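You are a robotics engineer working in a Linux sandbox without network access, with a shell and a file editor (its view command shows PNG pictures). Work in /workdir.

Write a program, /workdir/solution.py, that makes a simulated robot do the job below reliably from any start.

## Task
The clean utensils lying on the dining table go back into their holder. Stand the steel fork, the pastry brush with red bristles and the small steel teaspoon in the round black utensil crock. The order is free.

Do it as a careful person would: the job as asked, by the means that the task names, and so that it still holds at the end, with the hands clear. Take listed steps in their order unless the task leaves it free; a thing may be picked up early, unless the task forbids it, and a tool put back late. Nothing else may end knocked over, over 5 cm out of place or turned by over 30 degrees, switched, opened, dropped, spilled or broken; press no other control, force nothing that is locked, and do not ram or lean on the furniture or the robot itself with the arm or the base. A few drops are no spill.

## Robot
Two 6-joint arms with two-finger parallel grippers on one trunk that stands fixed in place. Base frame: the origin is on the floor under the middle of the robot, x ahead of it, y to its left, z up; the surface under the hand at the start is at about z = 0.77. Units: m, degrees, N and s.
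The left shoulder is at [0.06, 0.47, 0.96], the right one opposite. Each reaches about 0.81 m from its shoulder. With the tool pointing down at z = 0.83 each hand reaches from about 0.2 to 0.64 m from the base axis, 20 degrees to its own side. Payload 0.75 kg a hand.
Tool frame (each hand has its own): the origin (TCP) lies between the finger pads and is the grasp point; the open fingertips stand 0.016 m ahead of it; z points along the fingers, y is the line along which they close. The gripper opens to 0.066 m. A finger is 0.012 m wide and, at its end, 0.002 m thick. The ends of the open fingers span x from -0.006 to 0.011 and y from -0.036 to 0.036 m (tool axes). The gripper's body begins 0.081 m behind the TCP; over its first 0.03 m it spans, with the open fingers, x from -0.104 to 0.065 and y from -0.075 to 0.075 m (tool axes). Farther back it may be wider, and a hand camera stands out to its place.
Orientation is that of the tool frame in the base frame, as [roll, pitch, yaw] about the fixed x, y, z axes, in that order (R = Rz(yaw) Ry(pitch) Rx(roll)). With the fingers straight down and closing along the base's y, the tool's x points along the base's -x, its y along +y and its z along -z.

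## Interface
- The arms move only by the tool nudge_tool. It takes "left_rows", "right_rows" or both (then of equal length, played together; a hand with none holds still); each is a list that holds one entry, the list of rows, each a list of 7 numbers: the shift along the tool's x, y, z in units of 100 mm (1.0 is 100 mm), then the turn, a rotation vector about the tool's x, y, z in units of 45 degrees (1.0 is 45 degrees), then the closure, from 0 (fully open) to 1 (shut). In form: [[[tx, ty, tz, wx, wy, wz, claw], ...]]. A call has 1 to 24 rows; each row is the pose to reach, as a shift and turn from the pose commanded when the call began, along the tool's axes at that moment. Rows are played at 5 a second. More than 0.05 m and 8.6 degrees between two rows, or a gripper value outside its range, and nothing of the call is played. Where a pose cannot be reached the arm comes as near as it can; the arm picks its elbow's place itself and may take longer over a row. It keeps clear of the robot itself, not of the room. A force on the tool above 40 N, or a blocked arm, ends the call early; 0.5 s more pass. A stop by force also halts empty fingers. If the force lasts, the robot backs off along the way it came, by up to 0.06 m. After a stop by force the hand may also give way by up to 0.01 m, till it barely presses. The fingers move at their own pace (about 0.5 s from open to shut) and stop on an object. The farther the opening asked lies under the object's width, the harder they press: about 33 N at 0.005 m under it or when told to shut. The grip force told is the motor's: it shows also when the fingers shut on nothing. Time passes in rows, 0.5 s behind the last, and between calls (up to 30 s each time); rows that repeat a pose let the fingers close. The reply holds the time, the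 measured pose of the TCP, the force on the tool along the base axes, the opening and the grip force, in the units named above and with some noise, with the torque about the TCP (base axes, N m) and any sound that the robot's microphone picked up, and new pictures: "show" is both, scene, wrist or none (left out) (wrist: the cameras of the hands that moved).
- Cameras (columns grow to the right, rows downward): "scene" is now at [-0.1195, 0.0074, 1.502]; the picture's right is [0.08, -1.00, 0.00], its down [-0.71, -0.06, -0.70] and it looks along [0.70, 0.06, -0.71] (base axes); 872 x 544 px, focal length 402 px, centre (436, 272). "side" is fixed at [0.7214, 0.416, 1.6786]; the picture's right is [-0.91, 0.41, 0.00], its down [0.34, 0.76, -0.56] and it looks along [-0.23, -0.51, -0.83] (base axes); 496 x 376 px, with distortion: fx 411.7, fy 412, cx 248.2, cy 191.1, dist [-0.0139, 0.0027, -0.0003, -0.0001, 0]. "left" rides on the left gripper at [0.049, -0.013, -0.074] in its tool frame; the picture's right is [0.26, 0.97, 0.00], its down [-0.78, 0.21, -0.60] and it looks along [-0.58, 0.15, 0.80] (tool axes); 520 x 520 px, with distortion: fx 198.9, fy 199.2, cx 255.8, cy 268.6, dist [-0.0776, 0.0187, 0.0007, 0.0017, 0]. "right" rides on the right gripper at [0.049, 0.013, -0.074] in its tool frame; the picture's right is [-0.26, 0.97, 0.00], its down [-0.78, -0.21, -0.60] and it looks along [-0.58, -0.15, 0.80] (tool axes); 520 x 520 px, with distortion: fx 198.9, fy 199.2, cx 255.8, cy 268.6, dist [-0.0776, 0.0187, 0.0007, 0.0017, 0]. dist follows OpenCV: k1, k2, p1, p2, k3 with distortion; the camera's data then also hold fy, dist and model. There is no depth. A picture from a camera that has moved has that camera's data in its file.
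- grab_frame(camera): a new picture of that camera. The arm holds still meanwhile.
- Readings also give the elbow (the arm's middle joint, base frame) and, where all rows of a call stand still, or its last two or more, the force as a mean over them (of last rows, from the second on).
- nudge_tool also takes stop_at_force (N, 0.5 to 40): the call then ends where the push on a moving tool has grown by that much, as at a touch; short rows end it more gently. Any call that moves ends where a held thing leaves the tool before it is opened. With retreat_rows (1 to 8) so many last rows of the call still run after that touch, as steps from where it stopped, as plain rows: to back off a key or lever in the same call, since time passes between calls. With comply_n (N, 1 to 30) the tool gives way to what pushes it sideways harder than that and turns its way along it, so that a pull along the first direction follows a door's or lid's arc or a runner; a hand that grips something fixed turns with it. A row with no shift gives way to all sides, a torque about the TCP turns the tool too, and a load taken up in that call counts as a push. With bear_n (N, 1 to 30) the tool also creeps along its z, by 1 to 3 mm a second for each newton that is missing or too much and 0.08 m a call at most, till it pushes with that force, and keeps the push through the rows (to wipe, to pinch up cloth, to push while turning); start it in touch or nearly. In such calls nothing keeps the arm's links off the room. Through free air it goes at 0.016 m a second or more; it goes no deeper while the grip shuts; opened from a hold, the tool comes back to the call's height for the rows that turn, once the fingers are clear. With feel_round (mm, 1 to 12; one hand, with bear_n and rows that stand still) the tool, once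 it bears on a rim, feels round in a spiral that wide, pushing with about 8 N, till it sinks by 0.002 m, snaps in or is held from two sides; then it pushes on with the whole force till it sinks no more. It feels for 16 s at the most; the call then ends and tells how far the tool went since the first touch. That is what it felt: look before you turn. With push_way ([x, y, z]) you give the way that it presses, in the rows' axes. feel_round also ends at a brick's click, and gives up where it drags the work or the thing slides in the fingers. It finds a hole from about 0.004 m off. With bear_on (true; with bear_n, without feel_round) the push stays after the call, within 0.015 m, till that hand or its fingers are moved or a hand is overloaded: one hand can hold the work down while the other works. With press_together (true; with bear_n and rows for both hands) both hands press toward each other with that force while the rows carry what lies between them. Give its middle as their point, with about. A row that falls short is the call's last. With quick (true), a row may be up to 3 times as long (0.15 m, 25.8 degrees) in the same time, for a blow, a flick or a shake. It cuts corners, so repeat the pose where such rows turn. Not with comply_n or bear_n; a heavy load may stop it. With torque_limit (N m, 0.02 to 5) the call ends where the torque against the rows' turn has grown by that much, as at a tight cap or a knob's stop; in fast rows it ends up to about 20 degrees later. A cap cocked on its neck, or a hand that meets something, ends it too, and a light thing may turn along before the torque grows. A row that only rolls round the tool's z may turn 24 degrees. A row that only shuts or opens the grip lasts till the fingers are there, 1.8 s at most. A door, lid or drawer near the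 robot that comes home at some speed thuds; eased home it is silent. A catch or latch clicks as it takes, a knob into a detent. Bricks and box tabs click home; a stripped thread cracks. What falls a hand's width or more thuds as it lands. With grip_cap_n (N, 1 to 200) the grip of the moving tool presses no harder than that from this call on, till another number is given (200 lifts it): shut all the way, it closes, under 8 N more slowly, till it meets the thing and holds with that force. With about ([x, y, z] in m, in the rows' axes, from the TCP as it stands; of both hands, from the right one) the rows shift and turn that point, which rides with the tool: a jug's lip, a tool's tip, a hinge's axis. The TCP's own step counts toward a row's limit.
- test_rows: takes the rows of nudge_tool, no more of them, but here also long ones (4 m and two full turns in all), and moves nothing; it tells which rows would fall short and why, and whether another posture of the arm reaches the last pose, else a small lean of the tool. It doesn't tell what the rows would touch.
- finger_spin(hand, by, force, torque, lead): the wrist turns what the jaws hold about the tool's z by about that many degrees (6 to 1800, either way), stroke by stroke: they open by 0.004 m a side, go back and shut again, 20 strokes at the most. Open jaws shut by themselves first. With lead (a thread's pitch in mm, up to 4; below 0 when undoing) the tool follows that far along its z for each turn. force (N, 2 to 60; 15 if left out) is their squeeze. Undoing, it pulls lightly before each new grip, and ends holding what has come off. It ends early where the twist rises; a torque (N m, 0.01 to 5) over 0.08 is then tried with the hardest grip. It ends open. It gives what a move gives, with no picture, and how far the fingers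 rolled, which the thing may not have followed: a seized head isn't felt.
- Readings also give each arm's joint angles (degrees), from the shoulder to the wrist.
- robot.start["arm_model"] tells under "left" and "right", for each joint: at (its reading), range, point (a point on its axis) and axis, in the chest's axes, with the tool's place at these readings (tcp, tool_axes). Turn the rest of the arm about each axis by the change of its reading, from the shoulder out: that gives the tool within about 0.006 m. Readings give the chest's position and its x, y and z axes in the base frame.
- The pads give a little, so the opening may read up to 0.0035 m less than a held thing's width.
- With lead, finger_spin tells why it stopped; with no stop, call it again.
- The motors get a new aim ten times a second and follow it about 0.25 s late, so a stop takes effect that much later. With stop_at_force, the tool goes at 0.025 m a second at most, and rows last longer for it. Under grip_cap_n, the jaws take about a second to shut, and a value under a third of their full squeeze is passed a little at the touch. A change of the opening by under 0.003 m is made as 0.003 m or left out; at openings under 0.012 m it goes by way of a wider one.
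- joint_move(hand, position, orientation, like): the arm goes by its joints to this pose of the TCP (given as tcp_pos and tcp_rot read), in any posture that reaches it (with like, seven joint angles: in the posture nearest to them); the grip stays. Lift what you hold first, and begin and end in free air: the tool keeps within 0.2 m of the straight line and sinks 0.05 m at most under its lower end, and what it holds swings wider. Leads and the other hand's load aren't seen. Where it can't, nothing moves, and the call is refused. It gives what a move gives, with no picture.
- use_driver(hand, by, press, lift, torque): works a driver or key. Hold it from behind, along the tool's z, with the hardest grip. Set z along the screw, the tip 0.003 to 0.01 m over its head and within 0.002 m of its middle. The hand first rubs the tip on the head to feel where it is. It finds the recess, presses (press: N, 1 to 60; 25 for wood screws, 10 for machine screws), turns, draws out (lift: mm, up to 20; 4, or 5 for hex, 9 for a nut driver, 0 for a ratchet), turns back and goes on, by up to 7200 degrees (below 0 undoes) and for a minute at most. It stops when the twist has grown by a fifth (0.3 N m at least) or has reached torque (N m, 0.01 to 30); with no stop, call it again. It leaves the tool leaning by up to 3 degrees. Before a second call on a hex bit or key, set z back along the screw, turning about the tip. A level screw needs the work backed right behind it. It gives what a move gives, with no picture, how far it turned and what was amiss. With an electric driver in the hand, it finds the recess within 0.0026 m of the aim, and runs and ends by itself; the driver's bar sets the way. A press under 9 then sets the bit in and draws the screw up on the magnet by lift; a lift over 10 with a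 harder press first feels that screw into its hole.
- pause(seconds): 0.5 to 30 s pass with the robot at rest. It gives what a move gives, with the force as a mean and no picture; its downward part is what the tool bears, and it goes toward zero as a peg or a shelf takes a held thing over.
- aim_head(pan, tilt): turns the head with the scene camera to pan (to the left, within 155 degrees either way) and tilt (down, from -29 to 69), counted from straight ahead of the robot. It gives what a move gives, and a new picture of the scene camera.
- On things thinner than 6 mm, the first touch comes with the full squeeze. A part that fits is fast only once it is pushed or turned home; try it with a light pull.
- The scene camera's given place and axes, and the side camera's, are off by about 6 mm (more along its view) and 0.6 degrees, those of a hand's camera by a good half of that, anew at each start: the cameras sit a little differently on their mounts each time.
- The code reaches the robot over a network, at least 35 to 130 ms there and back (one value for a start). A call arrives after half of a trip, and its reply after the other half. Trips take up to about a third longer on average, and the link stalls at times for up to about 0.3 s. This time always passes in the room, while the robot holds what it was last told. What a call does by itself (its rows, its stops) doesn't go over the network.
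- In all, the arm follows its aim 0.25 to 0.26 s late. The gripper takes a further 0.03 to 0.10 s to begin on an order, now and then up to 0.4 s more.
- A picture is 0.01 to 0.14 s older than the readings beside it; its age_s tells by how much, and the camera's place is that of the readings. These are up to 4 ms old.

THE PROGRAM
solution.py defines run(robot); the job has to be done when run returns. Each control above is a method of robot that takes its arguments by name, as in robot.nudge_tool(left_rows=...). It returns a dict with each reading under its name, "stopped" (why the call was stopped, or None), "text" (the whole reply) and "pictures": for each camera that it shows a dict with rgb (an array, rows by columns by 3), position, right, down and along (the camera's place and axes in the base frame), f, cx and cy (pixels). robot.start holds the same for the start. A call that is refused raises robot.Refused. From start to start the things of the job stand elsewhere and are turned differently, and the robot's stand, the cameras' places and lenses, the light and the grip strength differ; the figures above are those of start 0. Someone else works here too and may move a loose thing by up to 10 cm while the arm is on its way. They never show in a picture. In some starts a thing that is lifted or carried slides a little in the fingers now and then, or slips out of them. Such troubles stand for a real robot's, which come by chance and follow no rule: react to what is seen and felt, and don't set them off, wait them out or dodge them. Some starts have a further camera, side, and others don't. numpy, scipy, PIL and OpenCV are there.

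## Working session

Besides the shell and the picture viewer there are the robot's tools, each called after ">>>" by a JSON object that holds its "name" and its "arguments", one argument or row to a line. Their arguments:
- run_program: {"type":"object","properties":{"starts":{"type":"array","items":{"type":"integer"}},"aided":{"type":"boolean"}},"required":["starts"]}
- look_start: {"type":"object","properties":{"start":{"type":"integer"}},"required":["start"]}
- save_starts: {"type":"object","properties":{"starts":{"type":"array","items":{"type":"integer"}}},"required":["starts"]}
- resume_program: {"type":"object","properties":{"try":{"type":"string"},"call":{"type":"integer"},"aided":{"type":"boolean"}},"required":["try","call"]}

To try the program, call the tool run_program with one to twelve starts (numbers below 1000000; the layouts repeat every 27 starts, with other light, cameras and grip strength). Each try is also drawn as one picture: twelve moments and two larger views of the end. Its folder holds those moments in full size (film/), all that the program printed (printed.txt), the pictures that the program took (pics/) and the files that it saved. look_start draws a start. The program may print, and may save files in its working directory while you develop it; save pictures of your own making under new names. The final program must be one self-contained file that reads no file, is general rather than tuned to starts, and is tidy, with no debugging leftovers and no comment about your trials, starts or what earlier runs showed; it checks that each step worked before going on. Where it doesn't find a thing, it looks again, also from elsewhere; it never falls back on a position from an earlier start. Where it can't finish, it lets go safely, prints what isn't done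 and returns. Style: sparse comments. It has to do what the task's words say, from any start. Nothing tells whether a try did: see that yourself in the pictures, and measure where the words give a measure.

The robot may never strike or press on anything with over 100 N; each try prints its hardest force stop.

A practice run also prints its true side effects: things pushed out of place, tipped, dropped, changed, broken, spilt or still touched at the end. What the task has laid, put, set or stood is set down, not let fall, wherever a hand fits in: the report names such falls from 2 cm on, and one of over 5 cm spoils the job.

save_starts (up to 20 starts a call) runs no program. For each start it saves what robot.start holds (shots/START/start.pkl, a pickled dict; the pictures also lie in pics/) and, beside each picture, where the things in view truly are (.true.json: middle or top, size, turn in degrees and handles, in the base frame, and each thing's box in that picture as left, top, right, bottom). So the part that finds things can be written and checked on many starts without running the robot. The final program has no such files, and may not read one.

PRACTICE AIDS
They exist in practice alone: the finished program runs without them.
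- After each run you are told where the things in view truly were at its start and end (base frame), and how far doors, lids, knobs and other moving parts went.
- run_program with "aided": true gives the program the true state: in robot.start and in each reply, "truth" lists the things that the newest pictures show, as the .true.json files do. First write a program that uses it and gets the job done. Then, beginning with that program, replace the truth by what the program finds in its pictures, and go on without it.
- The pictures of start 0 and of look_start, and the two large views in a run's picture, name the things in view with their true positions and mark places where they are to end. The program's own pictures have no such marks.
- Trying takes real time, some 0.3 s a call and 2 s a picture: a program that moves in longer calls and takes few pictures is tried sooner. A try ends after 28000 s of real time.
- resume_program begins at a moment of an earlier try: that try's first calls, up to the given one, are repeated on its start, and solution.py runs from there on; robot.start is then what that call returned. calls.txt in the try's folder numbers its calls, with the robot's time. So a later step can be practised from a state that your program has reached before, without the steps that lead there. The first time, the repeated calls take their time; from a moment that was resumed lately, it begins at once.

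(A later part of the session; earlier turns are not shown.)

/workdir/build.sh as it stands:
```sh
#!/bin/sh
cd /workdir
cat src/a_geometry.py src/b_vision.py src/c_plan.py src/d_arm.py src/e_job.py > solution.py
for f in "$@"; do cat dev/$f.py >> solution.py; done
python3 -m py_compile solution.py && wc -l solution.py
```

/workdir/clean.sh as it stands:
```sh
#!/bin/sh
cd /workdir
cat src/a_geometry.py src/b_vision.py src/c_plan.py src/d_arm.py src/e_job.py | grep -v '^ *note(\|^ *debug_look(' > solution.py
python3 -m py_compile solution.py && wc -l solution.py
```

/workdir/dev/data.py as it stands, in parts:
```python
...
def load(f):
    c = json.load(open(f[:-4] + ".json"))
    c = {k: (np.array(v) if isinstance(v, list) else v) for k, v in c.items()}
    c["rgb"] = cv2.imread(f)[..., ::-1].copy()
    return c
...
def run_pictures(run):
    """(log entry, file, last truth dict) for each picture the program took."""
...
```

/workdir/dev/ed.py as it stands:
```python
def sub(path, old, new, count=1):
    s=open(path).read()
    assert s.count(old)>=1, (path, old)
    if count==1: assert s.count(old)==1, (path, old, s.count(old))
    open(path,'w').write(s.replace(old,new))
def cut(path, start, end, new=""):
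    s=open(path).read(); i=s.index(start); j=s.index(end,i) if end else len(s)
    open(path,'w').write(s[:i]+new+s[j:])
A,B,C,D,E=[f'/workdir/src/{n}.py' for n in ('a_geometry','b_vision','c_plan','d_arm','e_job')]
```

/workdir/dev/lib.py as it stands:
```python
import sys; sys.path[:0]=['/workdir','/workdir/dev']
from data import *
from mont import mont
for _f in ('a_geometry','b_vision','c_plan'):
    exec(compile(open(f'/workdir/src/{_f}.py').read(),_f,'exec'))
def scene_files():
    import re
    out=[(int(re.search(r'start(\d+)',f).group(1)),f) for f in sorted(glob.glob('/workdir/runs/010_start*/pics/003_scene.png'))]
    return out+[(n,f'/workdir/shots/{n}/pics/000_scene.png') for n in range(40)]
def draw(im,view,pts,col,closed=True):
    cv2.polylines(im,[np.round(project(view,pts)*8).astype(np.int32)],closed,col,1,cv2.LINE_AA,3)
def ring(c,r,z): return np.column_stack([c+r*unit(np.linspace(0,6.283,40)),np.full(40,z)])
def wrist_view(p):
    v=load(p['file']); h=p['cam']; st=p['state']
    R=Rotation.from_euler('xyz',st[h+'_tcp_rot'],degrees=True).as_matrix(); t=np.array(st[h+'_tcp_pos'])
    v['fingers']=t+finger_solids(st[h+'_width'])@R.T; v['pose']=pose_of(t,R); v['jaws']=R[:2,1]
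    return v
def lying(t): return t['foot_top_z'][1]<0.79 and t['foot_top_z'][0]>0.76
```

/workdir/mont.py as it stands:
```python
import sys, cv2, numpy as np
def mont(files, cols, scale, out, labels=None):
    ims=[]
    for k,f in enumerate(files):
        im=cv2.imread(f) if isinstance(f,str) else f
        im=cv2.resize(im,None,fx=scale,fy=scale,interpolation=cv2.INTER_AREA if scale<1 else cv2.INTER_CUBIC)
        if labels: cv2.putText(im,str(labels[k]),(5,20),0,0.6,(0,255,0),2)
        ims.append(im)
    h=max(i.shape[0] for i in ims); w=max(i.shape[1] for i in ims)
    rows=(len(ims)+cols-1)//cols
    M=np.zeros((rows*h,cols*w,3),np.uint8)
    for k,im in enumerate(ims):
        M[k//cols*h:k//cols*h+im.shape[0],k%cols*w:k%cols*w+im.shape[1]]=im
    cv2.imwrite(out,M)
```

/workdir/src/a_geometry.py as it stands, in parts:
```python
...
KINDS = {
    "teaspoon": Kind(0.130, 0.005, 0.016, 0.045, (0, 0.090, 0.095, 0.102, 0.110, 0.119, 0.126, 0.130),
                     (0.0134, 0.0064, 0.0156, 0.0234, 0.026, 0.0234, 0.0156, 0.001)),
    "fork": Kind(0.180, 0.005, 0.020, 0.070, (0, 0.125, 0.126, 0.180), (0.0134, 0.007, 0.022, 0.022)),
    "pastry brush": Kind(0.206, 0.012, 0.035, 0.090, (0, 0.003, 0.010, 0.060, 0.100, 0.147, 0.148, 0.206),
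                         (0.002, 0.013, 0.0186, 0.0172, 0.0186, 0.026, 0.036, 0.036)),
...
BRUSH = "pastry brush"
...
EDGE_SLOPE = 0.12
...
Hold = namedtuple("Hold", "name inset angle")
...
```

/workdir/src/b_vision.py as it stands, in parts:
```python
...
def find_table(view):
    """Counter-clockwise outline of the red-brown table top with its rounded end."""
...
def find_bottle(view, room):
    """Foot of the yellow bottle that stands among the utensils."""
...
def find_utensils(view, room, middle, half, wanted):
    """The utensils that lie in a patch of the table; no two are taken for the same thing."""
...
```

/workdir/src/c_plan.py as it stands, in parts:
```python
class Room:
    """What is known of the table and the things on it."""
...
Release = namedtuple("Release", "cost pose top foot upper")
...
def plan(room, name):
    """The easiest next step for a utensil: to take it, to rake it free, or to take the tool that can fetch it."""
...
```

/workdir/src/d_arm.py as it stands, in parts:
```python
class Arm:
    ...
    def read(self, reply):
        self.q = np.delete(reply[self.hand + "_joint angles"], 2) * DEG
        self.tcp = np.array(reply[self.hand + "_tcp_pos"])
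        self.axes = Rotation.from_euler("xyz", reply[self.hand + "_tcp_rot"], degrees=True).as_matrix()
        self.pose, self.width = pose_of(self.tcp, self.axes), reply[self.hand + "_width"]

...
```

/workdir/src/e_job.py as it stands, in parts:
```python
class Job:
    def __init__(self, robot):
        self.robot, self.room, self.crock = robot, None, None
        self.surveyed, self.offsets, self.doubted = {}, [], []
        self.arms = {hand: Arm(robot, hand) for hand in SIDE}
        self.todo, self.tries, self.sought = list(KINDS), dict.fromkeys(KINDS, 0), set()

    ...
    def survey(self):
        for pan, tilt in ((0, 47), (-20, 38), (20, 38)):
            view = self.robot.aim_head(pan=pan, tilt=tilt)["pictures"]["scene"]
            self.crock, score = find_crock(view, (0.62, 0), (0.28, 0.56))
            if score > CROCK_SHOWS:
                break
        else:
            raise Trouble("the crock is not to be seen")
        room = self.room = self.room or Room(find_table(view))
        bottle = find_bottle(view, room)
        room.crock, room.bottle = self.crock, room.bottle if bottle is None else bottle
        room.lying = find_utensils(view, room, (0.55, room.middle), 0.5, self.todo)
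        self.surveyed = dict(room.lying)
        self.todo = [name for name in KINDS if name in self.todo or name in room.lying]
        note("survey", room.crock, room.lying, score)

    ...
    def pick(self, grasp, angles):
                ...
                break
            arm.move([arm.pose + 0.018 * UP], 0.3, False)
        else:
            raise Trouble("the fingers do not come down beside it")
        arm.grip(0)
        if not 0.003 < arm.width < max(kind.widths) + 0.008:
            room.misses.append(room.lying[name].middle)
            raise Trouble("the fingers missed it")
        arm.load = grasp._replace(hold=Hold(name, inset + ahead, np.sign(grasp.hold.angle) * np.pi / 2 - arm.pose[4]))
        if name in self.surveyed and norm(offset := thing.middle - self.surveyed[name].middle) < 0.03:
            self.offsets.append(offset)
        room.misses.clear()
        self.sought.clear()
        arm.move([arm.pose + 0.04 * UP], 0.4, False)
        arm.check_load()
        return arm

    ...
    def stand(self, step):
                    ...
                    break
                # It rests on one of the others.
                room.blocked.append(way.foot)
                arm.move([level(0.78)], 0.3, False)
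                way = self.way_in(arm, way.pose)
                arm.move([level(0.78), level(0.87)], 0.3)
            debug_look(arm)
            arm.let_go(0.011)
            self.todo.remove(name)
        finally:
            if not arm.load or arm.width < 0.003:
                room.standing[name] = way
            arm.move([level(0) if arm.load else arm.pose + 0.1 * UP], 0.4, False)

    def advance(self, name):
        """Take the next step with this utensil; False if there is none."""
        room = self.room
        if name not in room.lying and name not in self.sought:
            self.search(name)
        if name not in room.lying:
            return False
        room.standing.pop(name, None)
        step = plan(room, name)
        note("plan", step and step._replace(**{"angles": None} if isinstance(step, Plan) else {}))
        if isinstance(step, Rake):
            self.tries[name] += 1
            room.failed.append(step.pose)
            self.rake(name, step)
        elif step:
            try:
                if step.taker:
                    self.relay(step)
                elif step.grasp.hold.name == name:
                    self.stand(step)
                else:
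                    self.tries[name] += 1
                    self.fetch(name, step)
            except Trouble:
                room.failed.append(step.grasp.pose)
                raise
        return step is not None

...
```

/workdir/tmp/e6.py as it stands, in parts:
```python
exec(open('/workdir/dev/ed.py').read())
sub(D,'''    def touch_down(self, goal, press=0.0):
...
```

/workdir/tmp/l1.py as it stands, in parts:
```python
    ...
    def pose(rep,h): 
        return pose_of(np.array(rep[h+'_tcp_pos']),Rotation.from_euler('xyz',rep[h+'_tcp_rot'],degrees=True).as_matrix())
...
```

View /workdir/tmp/m.png

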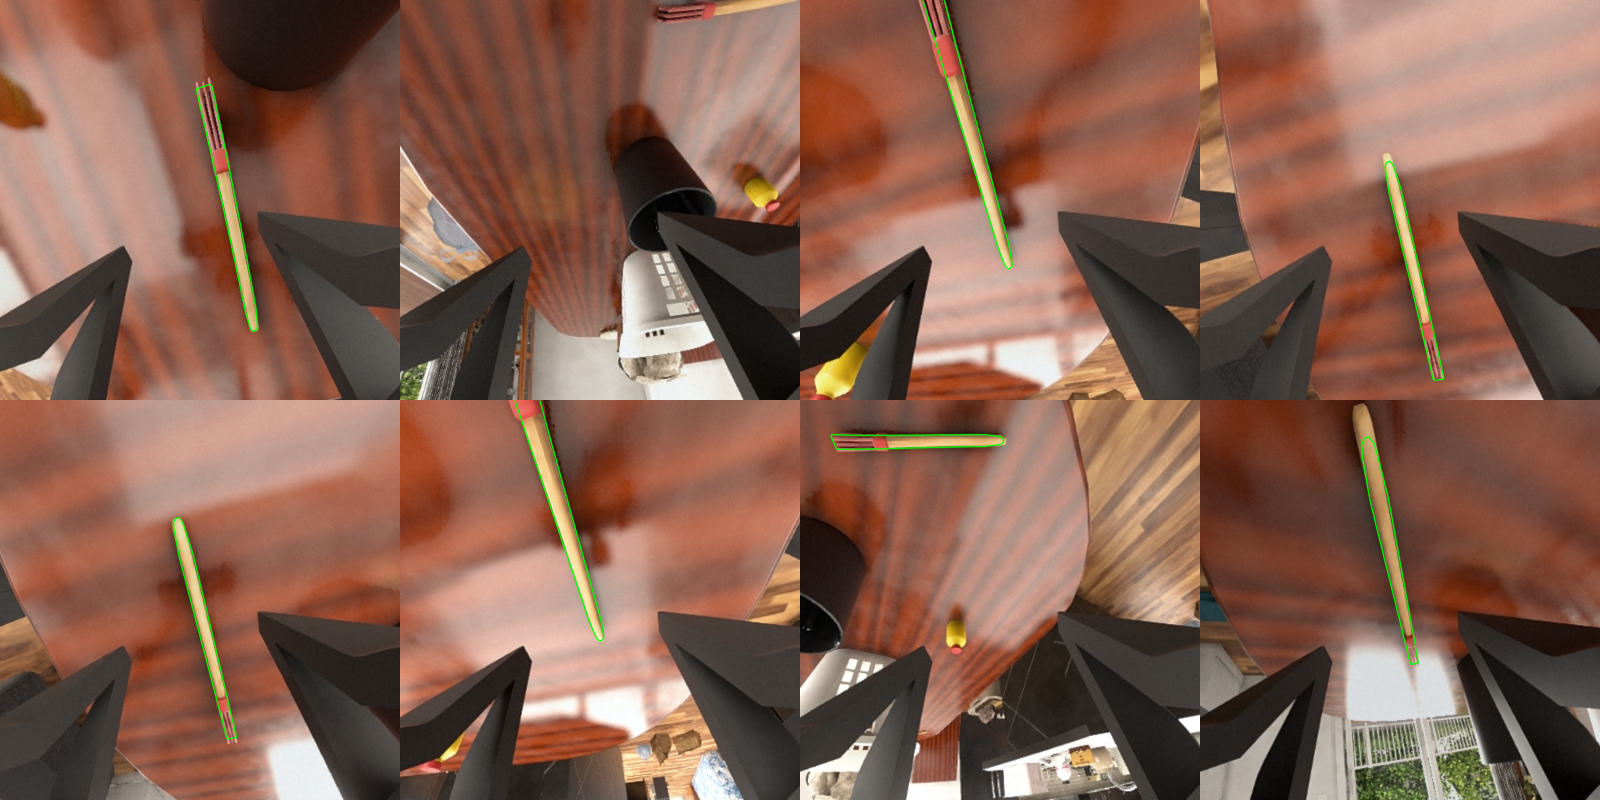

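```bash
cd /workdir && python3 - <<'E'
exec(open('/workdir/dev/ed.py').read())
sub(E,'''        arm.load = grasp._replace(hold=Hold(name, inset + ahead, np.sign(grasp.hold.angle) * np.pi / 2 - arm.pose[4]))
''','''        raised = EDGE_SLOPE * (name == BRUSH and arm.width < 0.013)
        angle = np.sign(grasp.hold.angle) * (np.pi / 2 + raised) - arm.pose[4]
        arm.load = grasp._replace(hold=Hold(name, inset + ahead, angle))
        room.brush_handled |= name == BRUSH
        room.standing.pop(name, None)
        self.stood.discard(name)
''')
sub(E,'''        room.standing.pop(name, None)
        step = plan(room, name)''','''        step = plan(room, name)''')
sub(E,"self.todo = [name for name in KINDS if name in self.todo or name in room.lying]","self.todo = [name for name in KINDS if name not in self.stood or name in room.lying]")
sub(E,'''            self.todo.remove(name)
''','''            self.todo.remove(name)
            self.stood.add(name)
''')
sub(E,"self.todo, self.tries, self.sought = list(KINDS), dict.fromkeys(KINDS, 0), set()","self.todo, self.tries, self.sought, self.stood = list(KINDS), dict.fromkeys(KINDS, 0), set(), set()")
E
cat > tmp/oe2.py <<'E'
exec(open('/workdir/dev/lib.py').read())
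from multiprocessing import Pool
import os
res=pickle.load(open('tmp/fm4.pkl','rb'))
def one(r):
    cv2.setNumThreads(1)
    room=None; out=[]; n=0; handled=False
    for p in run_pictures(r):
        d=p.get('data',{})
        if p['name']=='aim_head':
            v=load(p['file'])
            if room is None: room=Room(find_table(v)); room.bottle=find_bottle(v,room)
            if 'survey' not in d: continue
            room.crock=d['survey'][0]; args=((0.55,room.middle),0.5)
        elif 'sight' in d and d['sight'][0]:
            v=wrist_view(p); args=(d['sight'][0]['middle'],0.07)
            R=Rotation.from_euler('xyz',p['state'][p['cam']+'_tcp_rot'],degrees=True).as_matrix(); v['position']=v['position']+R@res[r,p['cam']]['all']
        else: continue
        if BRUSH in p['todo'] and len(p['todo'])==3 and p['n']>20: continue
        room.brush_handled=True; f=find_utensils(v,room,*args,p['todo']); n+=1
        if BRUSH in f and f[BRUSH].on_edge:
            room.brush_handled=False; g=find_utensils(v,room,*args,p['todo'])
            out.append((r[5:],p['n'],p['cam'],p['todo'],{k[:2]:(np.round(x.middle,3).tolist(),round(float(x.score),2)) for k,x in f.items()},{k[:2]:(np.round(x.middle,3).tolist(),round(float(x.score),2)) for k,x in g.items()},{k[:2]:t['centre'] for k,t in p['truth'].items() if k==BRUSH}))
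    return n,out
runs=sorted(glob.glob('runs/03[68]*')+glob.glob('runs/040*'))
with Pool(2) as pool:
    tot=0
    for n,out in pool.imap(one,runs):
        tot+=n
        for o in out: print(o,flush=True)
print(tot)
E
time timeout 570 python3 tmp/oe2.py
```

```text
('040_start70002', 5, 'left', ['teaspoon', 'fork', 'pastry brush'], {'te': ([0.634, 0.179], 0.56), 'pa': ([0.595, 0.082], 0.42)}, {'te': ([0.634, 0.179], 0.56)}, {'pa': [0.46, 0.149, 0.776]})
437
real	5m39.082s
user	10m51.038s
sys	0m6.368s
```

```bash
cd /workdir && cat > dev/e16.py <<'E'


_ji, _ri = Job.__init__, Room.__init__


def _j(self, robot):
    _ji(self, robot)
    self.stood, self.todo = {"teaspoon", "fork"}, [BRUSH]


def _r(self, outline):
    _ri(self, outline)
    self.brush_handled = True
    for name, d in (("teaspoon", np.array([0.97, 0.25])), ("fork", np.array([-0.07, 1.0]))):
        self.standing[name] = Release(0, None, None, 0.02 * d, 0.065 * d)


Job.__init__, Room.__init__ = _j, _r
E
./build.sh harness e16
```

```text
1470 solution.py
```

>>> {"name": "resume_program", "arguments": {
  "try": "051_start703",
  "call": 150,
  "aided": true
}}

```text
start 703: the program ran to its end; ended at 396 s after 29 calls; force stops 0; side effects: none; picture: runs/052_start703/film.png
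truly, at the start (base frame, m): teaspoon middle [0.563, 0.194, 0.772], turned 0.0 degrees; utensil crock middle [0.695, -0.258, 0.855], turned 123.0 degrees; pastry brush middle [0.618, 0.058, 0.776], turned -180.0 degrees; fork middle [0.458, -0.103, 0.772], turned 177.0 degrees
truly, at the end (base frame, m): teaspoon middle [0.735, -0.252, 0.837], turned 177.0 degrees; utensil crock middle [0.695, -0.258, 0.855], turned 123.0 degrees; pastry brush middle [0.679, -0.265, 0.877], turned 151.0 degrees; fork middle [0.697, -0.213, 0.861], turned -126.0 degrees
The teaspoon, the fork and the pastry brush are in the crock.
```

>>> {"name": "resume_program", "arguments": {
  "try": "051_start703",
  "call": 175,
  "aided": true
}}

```text
start 703: the program ran to its end; ended at 489 s after 51 calls; force stops 0; side effects: none; picture: runs/053_start703/film.png
truly, at the start (base frame, m): teaspoon middle [0.563, 0.194, 0.772], turned 0.0 degrees; utensil crock middle [0.695, -0.258, 0.855], turned 123.0 degrees; pastry brush middle [0.618, 0.058, 0.776], turned -180.0 degrees; fork middle [0.458, -0.103, 0.772], turned 177.0 degrees
truly, at the end (base frame, m): teaspoon middle [0.735, -0.252, 0.837], turned 177.0 degrees; utensil crock middle [0.695, -0.258, 0.855], turned 123.0 degrees; pastry brush middle [0.677, -0.279, 0.877], turned 154.0 degrees; fork middle [0.697, -0.213, 0.861], turned -126.0 degrees
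The teaspoon, the fork and the pastry brush are in the crock.
```

>>> {"name": "resume_program", "arguments": {
  "try": "051_start703",
  "call": 236,
  "aided": true
}}

```text
start 703: the program ran to its end; ended at 624 s after 45 calls; force stops 0; side effects: none; picture: runs/054_start703/film.png
truly, at the start (base frame, m): teaspoon middle [0.563, 0.194, 0.772], turned 0.0 degrees; utensil crock middle [0.695, -0.258, 0.855], turned 123.0 degrees; pastry brush middle [0.618, 0.058, 0.776], turned -180.0 degrees; fork middle [0.458, -0.103, 0.772], turned 177.0 degrees
truly, at the end (base frame, m): teaspoon middle [0.735, -0.252, 0.837], turned 177.0 degrees; utensil crock middle [0.695, -0.258, 0.855], turned 123.0 degrees; pastry brush middle [0.684, -0.275, 0.877], turned 150.0 degrees; fork middle [0.697, -0.213, 0.861], turned -126.0 degrees
pastry brush: stopped in row 14 (right hand): the held thing left the tool
The teaspoon, the fork and the pastry brush are in the crock.
```

```bash
cd /workdir && for r in 052 053 054; do echo == $r; grep "^#" runs/${r}_start703/trace.txt | cut -c1-170 | grep -v "crock \[" ; grep -o "pa \[.*z\[[^]]*\]" runs/${r}_start703/trace.txt | tail -6| tr '\n' ';'; echo; done; grep "grip" runs/05[234]_start703/trace.txt | cut -c1-160
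```

```text
== 052
# survey [ 0.686  -0.2365] {pa(0.531 -0.136 y-7 s0.71)} 0.6140
# plan 1.0095 r c1.0 [0.4668 -0.1278 0.7743 h173 t-25] pa in35.0 b-65 op41 sl12 None None
# mount [-2.  3.  6.]
# sight (0.545 -0.166 y-7 s0.71)
# refit r c1.1 [0.4799 -0.1589 0.7743 h173 t-25] pa in35.0 b-65 op41 sl12
# mount [-2.  3.  6.]
# closely (0.544 -0.167 y-7 s0.69)
# refit r c1.1 [0.4795 -0.1590 0.7743 h173 t-25] pa in35.0 b-65 op41 sl12
# mount [-2.  2.  6.]
# closely (0.545 -0.165 y-7 s0.53)
# touch -0.0013 -0.0033 -0.0021
# release c1.1 [0.6631 -0.2767 0.9584 h66 t81] foot[ -8. -18.] head[-26. -59.] pa in33.7 b-72
# mount [-2.  2.  6.]
# rim [ 0.6975 -0.251   0.9425]
# release c1.2 [0.6699 -0.2871 0.9584 h66 t81] foot[ -8. -18.] head[-26. -59.] pa in33.7 b-72
# mount [-2.  2.  6.]
# rim None
# mount [-2.  2.  6.]
# survey [ 0.684 -0.235] {} 0.5821
pa [0.545, -0.159, 0.785] y-7 z[0.76, 0.81]; fo [0.697, -0.213, 0.861] y-126 z[0.774, 0.949];pa [0.666, -0.273, 1.07] y67 z[0.965, 1.175]; fo [0.697, -0.213, 0.861] y-126 z[0.774, 0.949];pa [0.665, -0.275, 0.96] y67 z[0.855, 1.065]; fo [0.697, -0.213, 0.861] y-126 z[0.774, 0.949];pa [0.673, -0.284, 0.912] y67 z[0.808, 1.017]; fo [0.697, -0.213, 0.861] y-126 z[0.774, 0.949];pa [0.671, -0.284, 0.887] y68 z[0.782, 0.992]; fo [0.697, -0.213, 0.861] y-126 z[0.774, 0.949];pa [0.679, -0.265, 0.877] y151 z[0.774, 0.98]; fo [0.697, -0.213, 0.861] y-126 z[0.774, 0.949];
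== 053
# survey [ 0.6845 -0.2355] {pa(0.477 -0.144 y-91 s0.59)} 0.6041
# plan 3.0813 r c0.0 [0.4772 -0.1319 0.7725 h89 t-5] pa in90.0 b-85 op41 sl11 right None
# mount [-1.  1.  6.]
# sight (0.480 -0.173 y-91 s0.60)
# refit r c0.3 [0.4812 -0.1296 0.7725 h89 t-5] pa in58.5 b-85 op40 sl12
# mount [-1.  1.  6.]
# closely (0.480 -0.171 y-91 s0.53)
# refit r c0.3 [0.4813 -0.1277 0.7725 h89 t-5] pa in58.5 b-85 op40 sl12
# mount [-1.  1.  5.]
# closely (0.481 -0.167 y-91 s0.49)
# touch 0.0034 -0.0010 -0.0004
# survey [ 0.6845 -0.2355] {pa(0.485 -0.162 y-58 s0.53)} 0.6089
# plan 0.9536 r c1.0 [0.4506 -0.1068 0.7743 h122 t-25] pa in35.0 b-65 op41 sl12 None None
# mount [-1.  1.  5.]
# sight (0.490 -0.190 y-60 s0.64)
# refit r c0.9 [0.4576 -0.1341 0.7743 h120 t-25] pa in35.0 b-65 op41 sl12
# mount [-2.  1.  7.]
# closely (0.484 -0.178 y-60 s0.66)
# refit r c0.9 [0.4510 -0.1218 0.7743 h120 t-25] pa in35.0 b-65 op41 sl12
# mount [-2.  1.  7.]
# closely (0.484 -0.178 y-60 s0.55)
# touch -0.0008 -0.0013 -0.0003
# release c1.1 [0.6627 -0.2892 0.9582 h66 t81] foot[ -8. -18.] head[-26. -59.] pa in34.2 b-72
# mount [-2.  1.  7.]
# rim [ 0.697  -0.2526  0.9425]
# release c1.2 [0.6695 -0.2941 0.9582 h66 t81] foot[ -8. -18.] head[-26. -59.] pa in34.2 b-72
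# mount [-2.  1.  7.]
# rim None
# mount [-2.  1.  7.]
# survey [ 0.684 -0.235] {} 0.5607
pa [0.483, -0.175, 0.785] y-60 z[0.76, 0.81]; fo [0.697, -0.213, 0.861] y-126 z[0.774, 0.949];pa [0.663, -0.289, 1.072] y67 z[0.967, 1.177]; fo [0.697, -0.213, 0.861] y-126 z[0.774, 0.949];pa [0.663, -0.288, 0.96] y68 z[0.856, 1.065]; fo [0.697, -0.213, 0.861] y-126 z[0.774, 0.949];pa [0.67, -0.293, 0.913] y65 z[0.808, 1.017]; fo [0.697, -0.213, 0.861] y-126 z[0.774, 0.949];pa [0.671, -0.294, 0.886] y68 z[0.781, 0.991]; fo [0.697, -0.213, 0.861] y-126 z[0.774, 0.949];pa [0.677, -0.279, 0.877] y154 z[0.774, 0.98]; fo [0.697, -0.213, 0.861] y-126 z[0.774, 0.949];
== 054
# survey [ 0.6845 -0.2355] {pa(0.448 -0.113 y-60 s0.56)} 0.6046
# plan 1.4344 r c1.4 [0.4152 -0.0563 0.7735 h-60 t15] pa in35.0 b75 op41 sl12 None None
# mount [-3.  1.  6.]
# sight (0.461 -0.148 y-60 s0.59)
# refit r c1.2 [0.4275 -0.0910 0.7735 h-60 t15] pa in35.0 b75 op41 sl12
# mount [-3.  2.  7.]
# closely (0.459 -0.139 y-60 s0.50)
# refit r c1.2 [0.4258 -0.0826 0.7735 h-60 t15] pa in35.0 b75 op41 sl12
# mount [-3.  2.  6.]
# closely (0.460 -0.137 y-60 s0.38)
# touch 0.0018 -0.0001 0.0012
# release c1.5 [0.7086 -0.2732 0.9534 h156 t-73] foot[ -1. -11.] head[ 54. -36.] pa in36.8 b82
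# survey [ 0.684 -0.235] {pa(0.498 -0.101 y-22 s0.63)} 0.6004
# plan 0.9824 r c1.0 [0.4381 -0.0768 0.7743 h158 t-25] pa in35.0 b-65 op41 sl12 None None
# mount [-2.  2.  5.]
# sight (0.524 -0.135 y-22 s0.67)
# refit r c1.0 [0.4632 -0.1107 0.7743 h158 t-25] pa in35.0 b-65 op41 sl12
# mount [-2.  2.  6.]
# closely (0.512 -0.130 y-22 s0.71)
# refit r c1.0 [0.4517 -0.1057 0.7743 h158 t-25] pa in35.0 b-65 op41 sl12
# mount [-2.  2.  6.]
# closely (0.512 -0.129 y-22 s0.55)
# touch -0.0002 -0.0024 -0.0013
# release c1.1 [0.6697 -0.2915 0.9584 h66 t81] foot[ -8. -18.] head[-26. -59.] pa in34.8 b-72
# mount [-2.  2.  6.]
# rim [ 0.696  -0.253   0.9425]
# release c1.2 [0.6725 -0.2954 0.9584 h66 t81] foot[ -8. -18.] head[-26. -59.] pa in34.8 b-72
# mount [-2.  2.  6.]
# rim None
# mount [-2.  2.  6.]
# survey [ 0.684  -0.2355] {} 0.5634
pa [0.512, -0.124, 0.785] y-22 z[0.76, 0.81]; fo [0.697, -0.213, 0.861] y-126 z[0.774, 0.949];pa [0.67, -0.288, 1.072] y68 z[0.967, 1.176]; fo [0.697, -0.213, 0.861] y-126 z[0.774, 0.949];pa [0.673, -0.289, 0.961] y63 z[0.856, 1.066]; fo [0.697, -0.213, 0.861] y-126 z[0.774, 0.949];pa [0.675, -0.293, 0.913] y62 z[0.808, 1.017]; fo [0.697, -0.213, 0.861] y-126 z[0.774, 0.949];pa [0.674, -0.292, 0.886] y65 z[0.781, 0.99]; fo [0.697, -0.213, 0.861] y-126 z[0.774, 0.949];pa [0.684, -0.275, 0.877] y150 z[0.774, 0.98]; fo [0.697, -0.213, 0.861] y-126 z[0.774, 0.949];
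runs/052_start703/trace.txt:13 advance>stand>pick>grip r t359 rows 3 [0.4780 -0.1621 0.7716] h173 t-24.8 l0.5 F4 w0.0077 g31   5.6s
runs/052_start703/trace.txt:25 advance>stand>let_go>grip r t385 rows 3 [0.6689 -0.2871 0.9610] h66 t81.1 l0.1 F2 w0.0187 g0   4.9s
runs/053_start703/trace.txt:12 advance>relay>pick>grip r t408 rows 3 [0.4761 -0.1267 0.7718] h90 t-5.4 l0.8 F17 w0.0075 g31   3.2s
runs/053_start703/trace.txt:19 advance>relay>lay_down>let_go>grip r t422 rows 3 [0.4604 -0.1400 0.7722] h120 t-5.1 l0.0 F3 w0.0334 g0   5.7s
runs/053_start703/trace.txt:36 advance>stand>pick>grip r t456 rows 3 [0.4479 -0.1227 0.7737] h120 t-25.2 l0.3 F15 w0.0077 g31   4.5s
runs/053_start703/trace.txt:47 advance>stand>let_go>grip r t478 rows 3 [0.6698 -0.2943 0.9585] h66 t80.7 l0.0 F4 w0.0189 g0   4.9s
runs/054_start703/trace.txt:12 advance>stand>pick>grip r t551 rows 3 [0.4272 -0.0834 0.7745] h-59 t15.2 l-0.1 F26 w0.0079 g30   5.3s
runs/054_start703/trace.txt:29 advance>stand>pick>grip r t588 rows 3 [0.4494 -0.1093 0.7722] h158 t-24.9 l1.0 F10 w0.0079 g31   5.0s
runs/054_start703/trace.txt:41 advance>stand>let_go>grip r t613 rows 3 [0.6720 -0.2953 0.9586] h66 t80.9 l0.1 F5 w0.0187 g0   4.3s
```

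```bash
cd /workdir && ./build.sh harness && rm -rf old/v026_src && cp -r src old/v026_src
```

```text
1452 solution.py
```

>>> {"name": "run_program", "arguments": {
  "starts": [710,575,567,332,324,70012,558,555,706,707],
  "aided": true
}}

```text
start 710: the program ran to its end; ended at 254 s after 126 calls; force stops 0; side effects: none; picture: runs/055_start710/film.png
truly, at the start (base frame, m): teaspoon middle [0.579, 0.228, 0.772], turned -16.0 degrees; utensil crock middle [0.69, -0.077, 0.855], turned -67.0 degrees; pastry brush middle [0.551, 0.075, 0.776], turned -96.0 degrees; fork middle [0.457, -0.088, 0.772], turned 96.0 degrees
truly, at the end (base frame, m): teaspoon middle [0.648, -0.064, 0.836], turned -40.0 degrees; utensil crock middle [0.69, -0.077, 0.855], turned -67.0 degrees; pastry brush middle [0.667, -0.043, 0.874], turned -47.0 degrees; fork middle [0.704, -0.13, 0.863], turned 78.0 degrees
The teaspoon, the fork and the pastry brush are in the crock.

start 575: the program ran to its end; ended at 339 s after 173 calls; force stops 0; side effects: none; picture: runs/055_start575/film.png
truly, at the start (base frame, m): teaspoon middle [0.579, 0.228, 0.772], turned -16.0 degrees; utensil crock middle [0.69, -0.077, 0.855], turned -67.0 degrees; pastry brush middle [0.551, 0.075, 0.776], turned -96.0 degrees; fork middle [0.457, -0.088, 0.772], turned 97.0 degrees
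truly, at the end (base frame, m): teaspoon middle [0.65, -0.07, 0.836], turned -9.0 degrees; utensil crock middle [0.69, -0.077, 0.855], turned -67.0 degrees; pastry brush middle [0.655, -0.052, 0.874], turned -13.0 degrees; fork middle [0.707, -0.128, 0.863], turned 94.0 degrees
teaspoon: stopped in row 8 (left hand): the held thing left the tool
teaspoon: stopped in row 9 (right hand): the held thing left the tool
fork: stopped in row 7 (right hand): the held thing left the tool
The teaspoon, the fork and the pastry brush are in the crock.

start 567: the program ran to its end; ended at 338 s after 174 calls; force stops 0; side effects: none; picture: runs/055_start567/film.png
truly, at the start (base frame, m): teaspoon middle [0.548, 0.199, 0.772], turned 177.0 degrees; utensil crock middle [0.749, -0.179, 0.855], turned 138.0 degrees; pastry brush middle [0.493, 0.031, 0.776], turned 8.0 degrees; fork middle [0.585, -0.17, 0.772], turned -93.0 degrees
truly, at the end (base frame, m): teaspoon middle [0.722, -0.219, 0.837], turned 71.0 degrees; utensil crock middle [0.749, -0.179, 0.855], turned 138.0 degrees; pastry brush middle [0.739, -0.227, 0.876], turned 47.0 degrees; fork middle [0.712, -0.155, 0.861], turned -1.0 degrees
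pastry brush: stopped in row 8 (right hand): the held thing left the tool
The teaspoon, the fork and the pastry brush are in the crock.

start 332: the program ran to its end; ended at 417 s after 213 calls; force stops 1, the hardest at 40 N; side effects: none; picture: runs/055_start332/film.png
truly, at the start (base frame, m): teaspoon middle [0.579, 0.228, 0.772], turned -16.0 degrees; utensil crock middle [0.69, -0.077, 0.855], turned -67.0 degrees; pastry brush middle [0.551, 0.075, 0.776], turned -96.0 degrees; fork middle [0.457, -0.088, 0.772], turned 96.0 degrees
truly, at the end (base frame, m): teaspoon middle [0.717, -0.048, 0.836], turned -134.0 degrees; utensil crock middle [0.69, -0.079, 0.855], turned -67.0 degrees; pastry brush middle [0.643, -0.06, 0.876], turned -20.0 degrees; fork middle [0.692, -0.124, 0.862], turned 86.0 degrees
teaspoon: it is no longer there
teaspoon: there is no way into the crock
teaspoon: the fingers missed it
The teaspoon, the fork and the pastry brush are in the crock.

start 324: the program ran to its end; ended at 312 s after 150 calls; force stops 0; side effects: none; picture: runs/055_start324/film.png
truly, at the start (base frame, m): teaspoon middle [0.548, 0.199, 0.772], turned 177.0 degrees; utensil crock middle [0.749, -0.179, 0.855], turned 138.0 degrees; pastry brush middle [0.493, 0.031, 0.776], turned 8.0 degrees; fork middle [0.585, -0.17, 0.772], turned -93.0 degrees
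truly, at the end (base frame, m): teaspoon middle [0.714, -0.204, 0.836], turned -15.0 degrees; utensil crock middle [0.749, -0.179, 0.855], turned 138.0 degrees; pastry brush middle [0.746, -0.229, 0.876], turned 54.0 degrees; fork middle [0.7, -0.148, 0.864], turned -2.0 degrees
pastry brush: it is no longer there
The teaspoon, the fork and the pastry brush are in the crock.

start 70012: the program ran to its end; ended at 395 s after 188 calls; force stops 0; side effects: none; picture: runs/055_start70012/film.png
truly, at the start (base frame, m): teaspoon middle [0.563, 0.194, 0.772], turned 0.0 degrees; utensil crock middle [0.695, -0.258, 0.855], turned 123.0 degrees; pastry brush middle [0.618, 0.058, 0.776], turned -180.0 degrees; fork middle [0.458, -0.103, 0.772], turned 177.0 degrees
truly, at the end (base frame, m): teaspoon middle [0.728, -0.227, 0.838], turned -134.0 degrees; utensil crock middle [0.695, -0.258, 0.855], turned 123.0 degrees; pastry brush middle [0.657, -0.238, 0.875], turned -33.0 degrees; fork middle [0.735, -0.262, 0.861], turned 167.0 degrees
teaspoon: it is no longer there
pastry brush: stopped in row 8 (left hand): the held thing left the tool
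The teaspoon, the fork and the pastry brush are in the crock.

start 558: the program ran to its end; ended at 419 s after 192 calls; force stops 0; side effects: none; picture: runs/055_start558/film.png
truly, at the start (base frame, m): teaspoon middle [0.637, 0.18, 0.772], turned -58.0 degrees; utensil crock middle [0.572, -0.061, 0.855], turned -23.0 degrees; pastry brush middle [0.46, 0.149, 0.776], turned 16.0 degrees; fork middle [0.53, 0.076, 0.772], turned 180.0 degrees
truly, at the end (base frame, m): teaspoon middle [0.614, -0.062, 0.837], turned -173.0 degrees; utensil crock middle [0.572, -0.061, 0.855], turned -23.0 degrees; pastry brush middle [0.529, -0.069, 0.875], turned -12.0 degrees; fork middle [0.551, -0.021, 0.861], turned -92.0 degrees
teaspoon: it is no longer there
fork: stopped in row 5 (left hand): the held thing left the tool
fork: stopped in row 8 (left hand): the held thing left the tool
The teaspoon, the fork and the pastry brush are in the crock.

start 555: the program ran to its end; ended at 244 s after 116 calls; force stops 0; side effects: none; picture: runs/055_start555/film.png
truly, at the start (base frame, m): teaspoon middle [0.539, 0.095, 0.772], turned 86.0 degrees; utensil crock middle [0.516, -0.356, 0.855], turned 89.0 degrees; pastry brush middle [0.609, -0.041, 0.776], turned 177.0 degrees; fork middle [0.43, -0.151, 0.772], turned -89.0 degrees
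truly, at the end (base frame, m): teaspoon middle [0.497, -0.392, 0.836], turned 67.0 degrees; utensil crock middle [0.516, -0.356, 0.855], turned 89.0 degrees; pastry brush middle [0.51, -0.318, 0.872], turned -119.0 degrees; fork middle [0.553, -0.358, 0.86], turned 149.0 degrees
The teaspoon, the fork and the pastry brush are in the crock.

start 706: the program ran to its end; ended at 302 s after 145 calls; force stops 0; side effects: none; picture: runs/055_start706/film.png
truly, at the start (base frame, m): teaspoon middle [0.434, 0.233, 0.772], turned 73.0 degrees; utensil crock middle [0.609, -0.21, 0.855], turned -169.0 degrees; pastry brush middle [0.406, 0.087, 0.776], turned 167.0 degrees; fork middle [0.379, -0.147, 0.772], turned -148.0 degrees
truly, at the end (base frame, m): teaspoon middle [0.649, -0.224, 0.837], turned 163.0 degrees; utensil crock middle [0.609, -0.21, 0.855], turned -169.0 degrees; pastry brush middle [0.587, -0.254, 0.876], turned 84.0 degrees; fork middle [0.565, -0.194, 0.862], turned -5.0 degrees
teaspoon: it is no longer there
The teaspoon, the fork and the pastry brush are in the crock.

start 707: the program ran to its end; ended at 374 s after 182 calls; force stops 0; side effects: none; picture: runs/055_start707/film.png
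truly, at the start (base frame, m): teaspoon middle [0.657, 0.367, 0.772], turned -102.0 degrees; utensil crock middle [0.595, -0.196, 0.855], turned 104.0 degrees; pastry brush middle [0.434, 0.228, 0.776], turned 75.0 degrees; fork middle [0.639, 0.117, 0.772], turned -152.0 degrees
truly, at the end (base frame, m): teaspoon middle [0.626, -0.213, 0.833], turned 147.0 degrees; utensil crock middle [0.595, -0.196, 0.855], turned 104.0 degrees; pastry brush middle [0.598, -0.236, 0.872], turned 140.0 degrees; fork middle [0.58, -0.158, 0.86], turned -99.0 degrees
The teaspoon, the fork and the pastry brush are in the crock.
```

```bash
cd /workdir && ./clean.sh; python3 tmp/unused.py; awk 'length>120' solution.py; grep -n "note(\|debug_look(" solution.py; wc -l solution.py
```

```text
1342 solution.py
unused def run
undefined set()
        return abs(d[0]) > 0.11 or abs(d[1]) > 0.018 + 0.015 * (a.on_edge or b.on_edge) or abs(np.sin(a.yaw - b.yaw)) > 0.35
1342 solution.py
```

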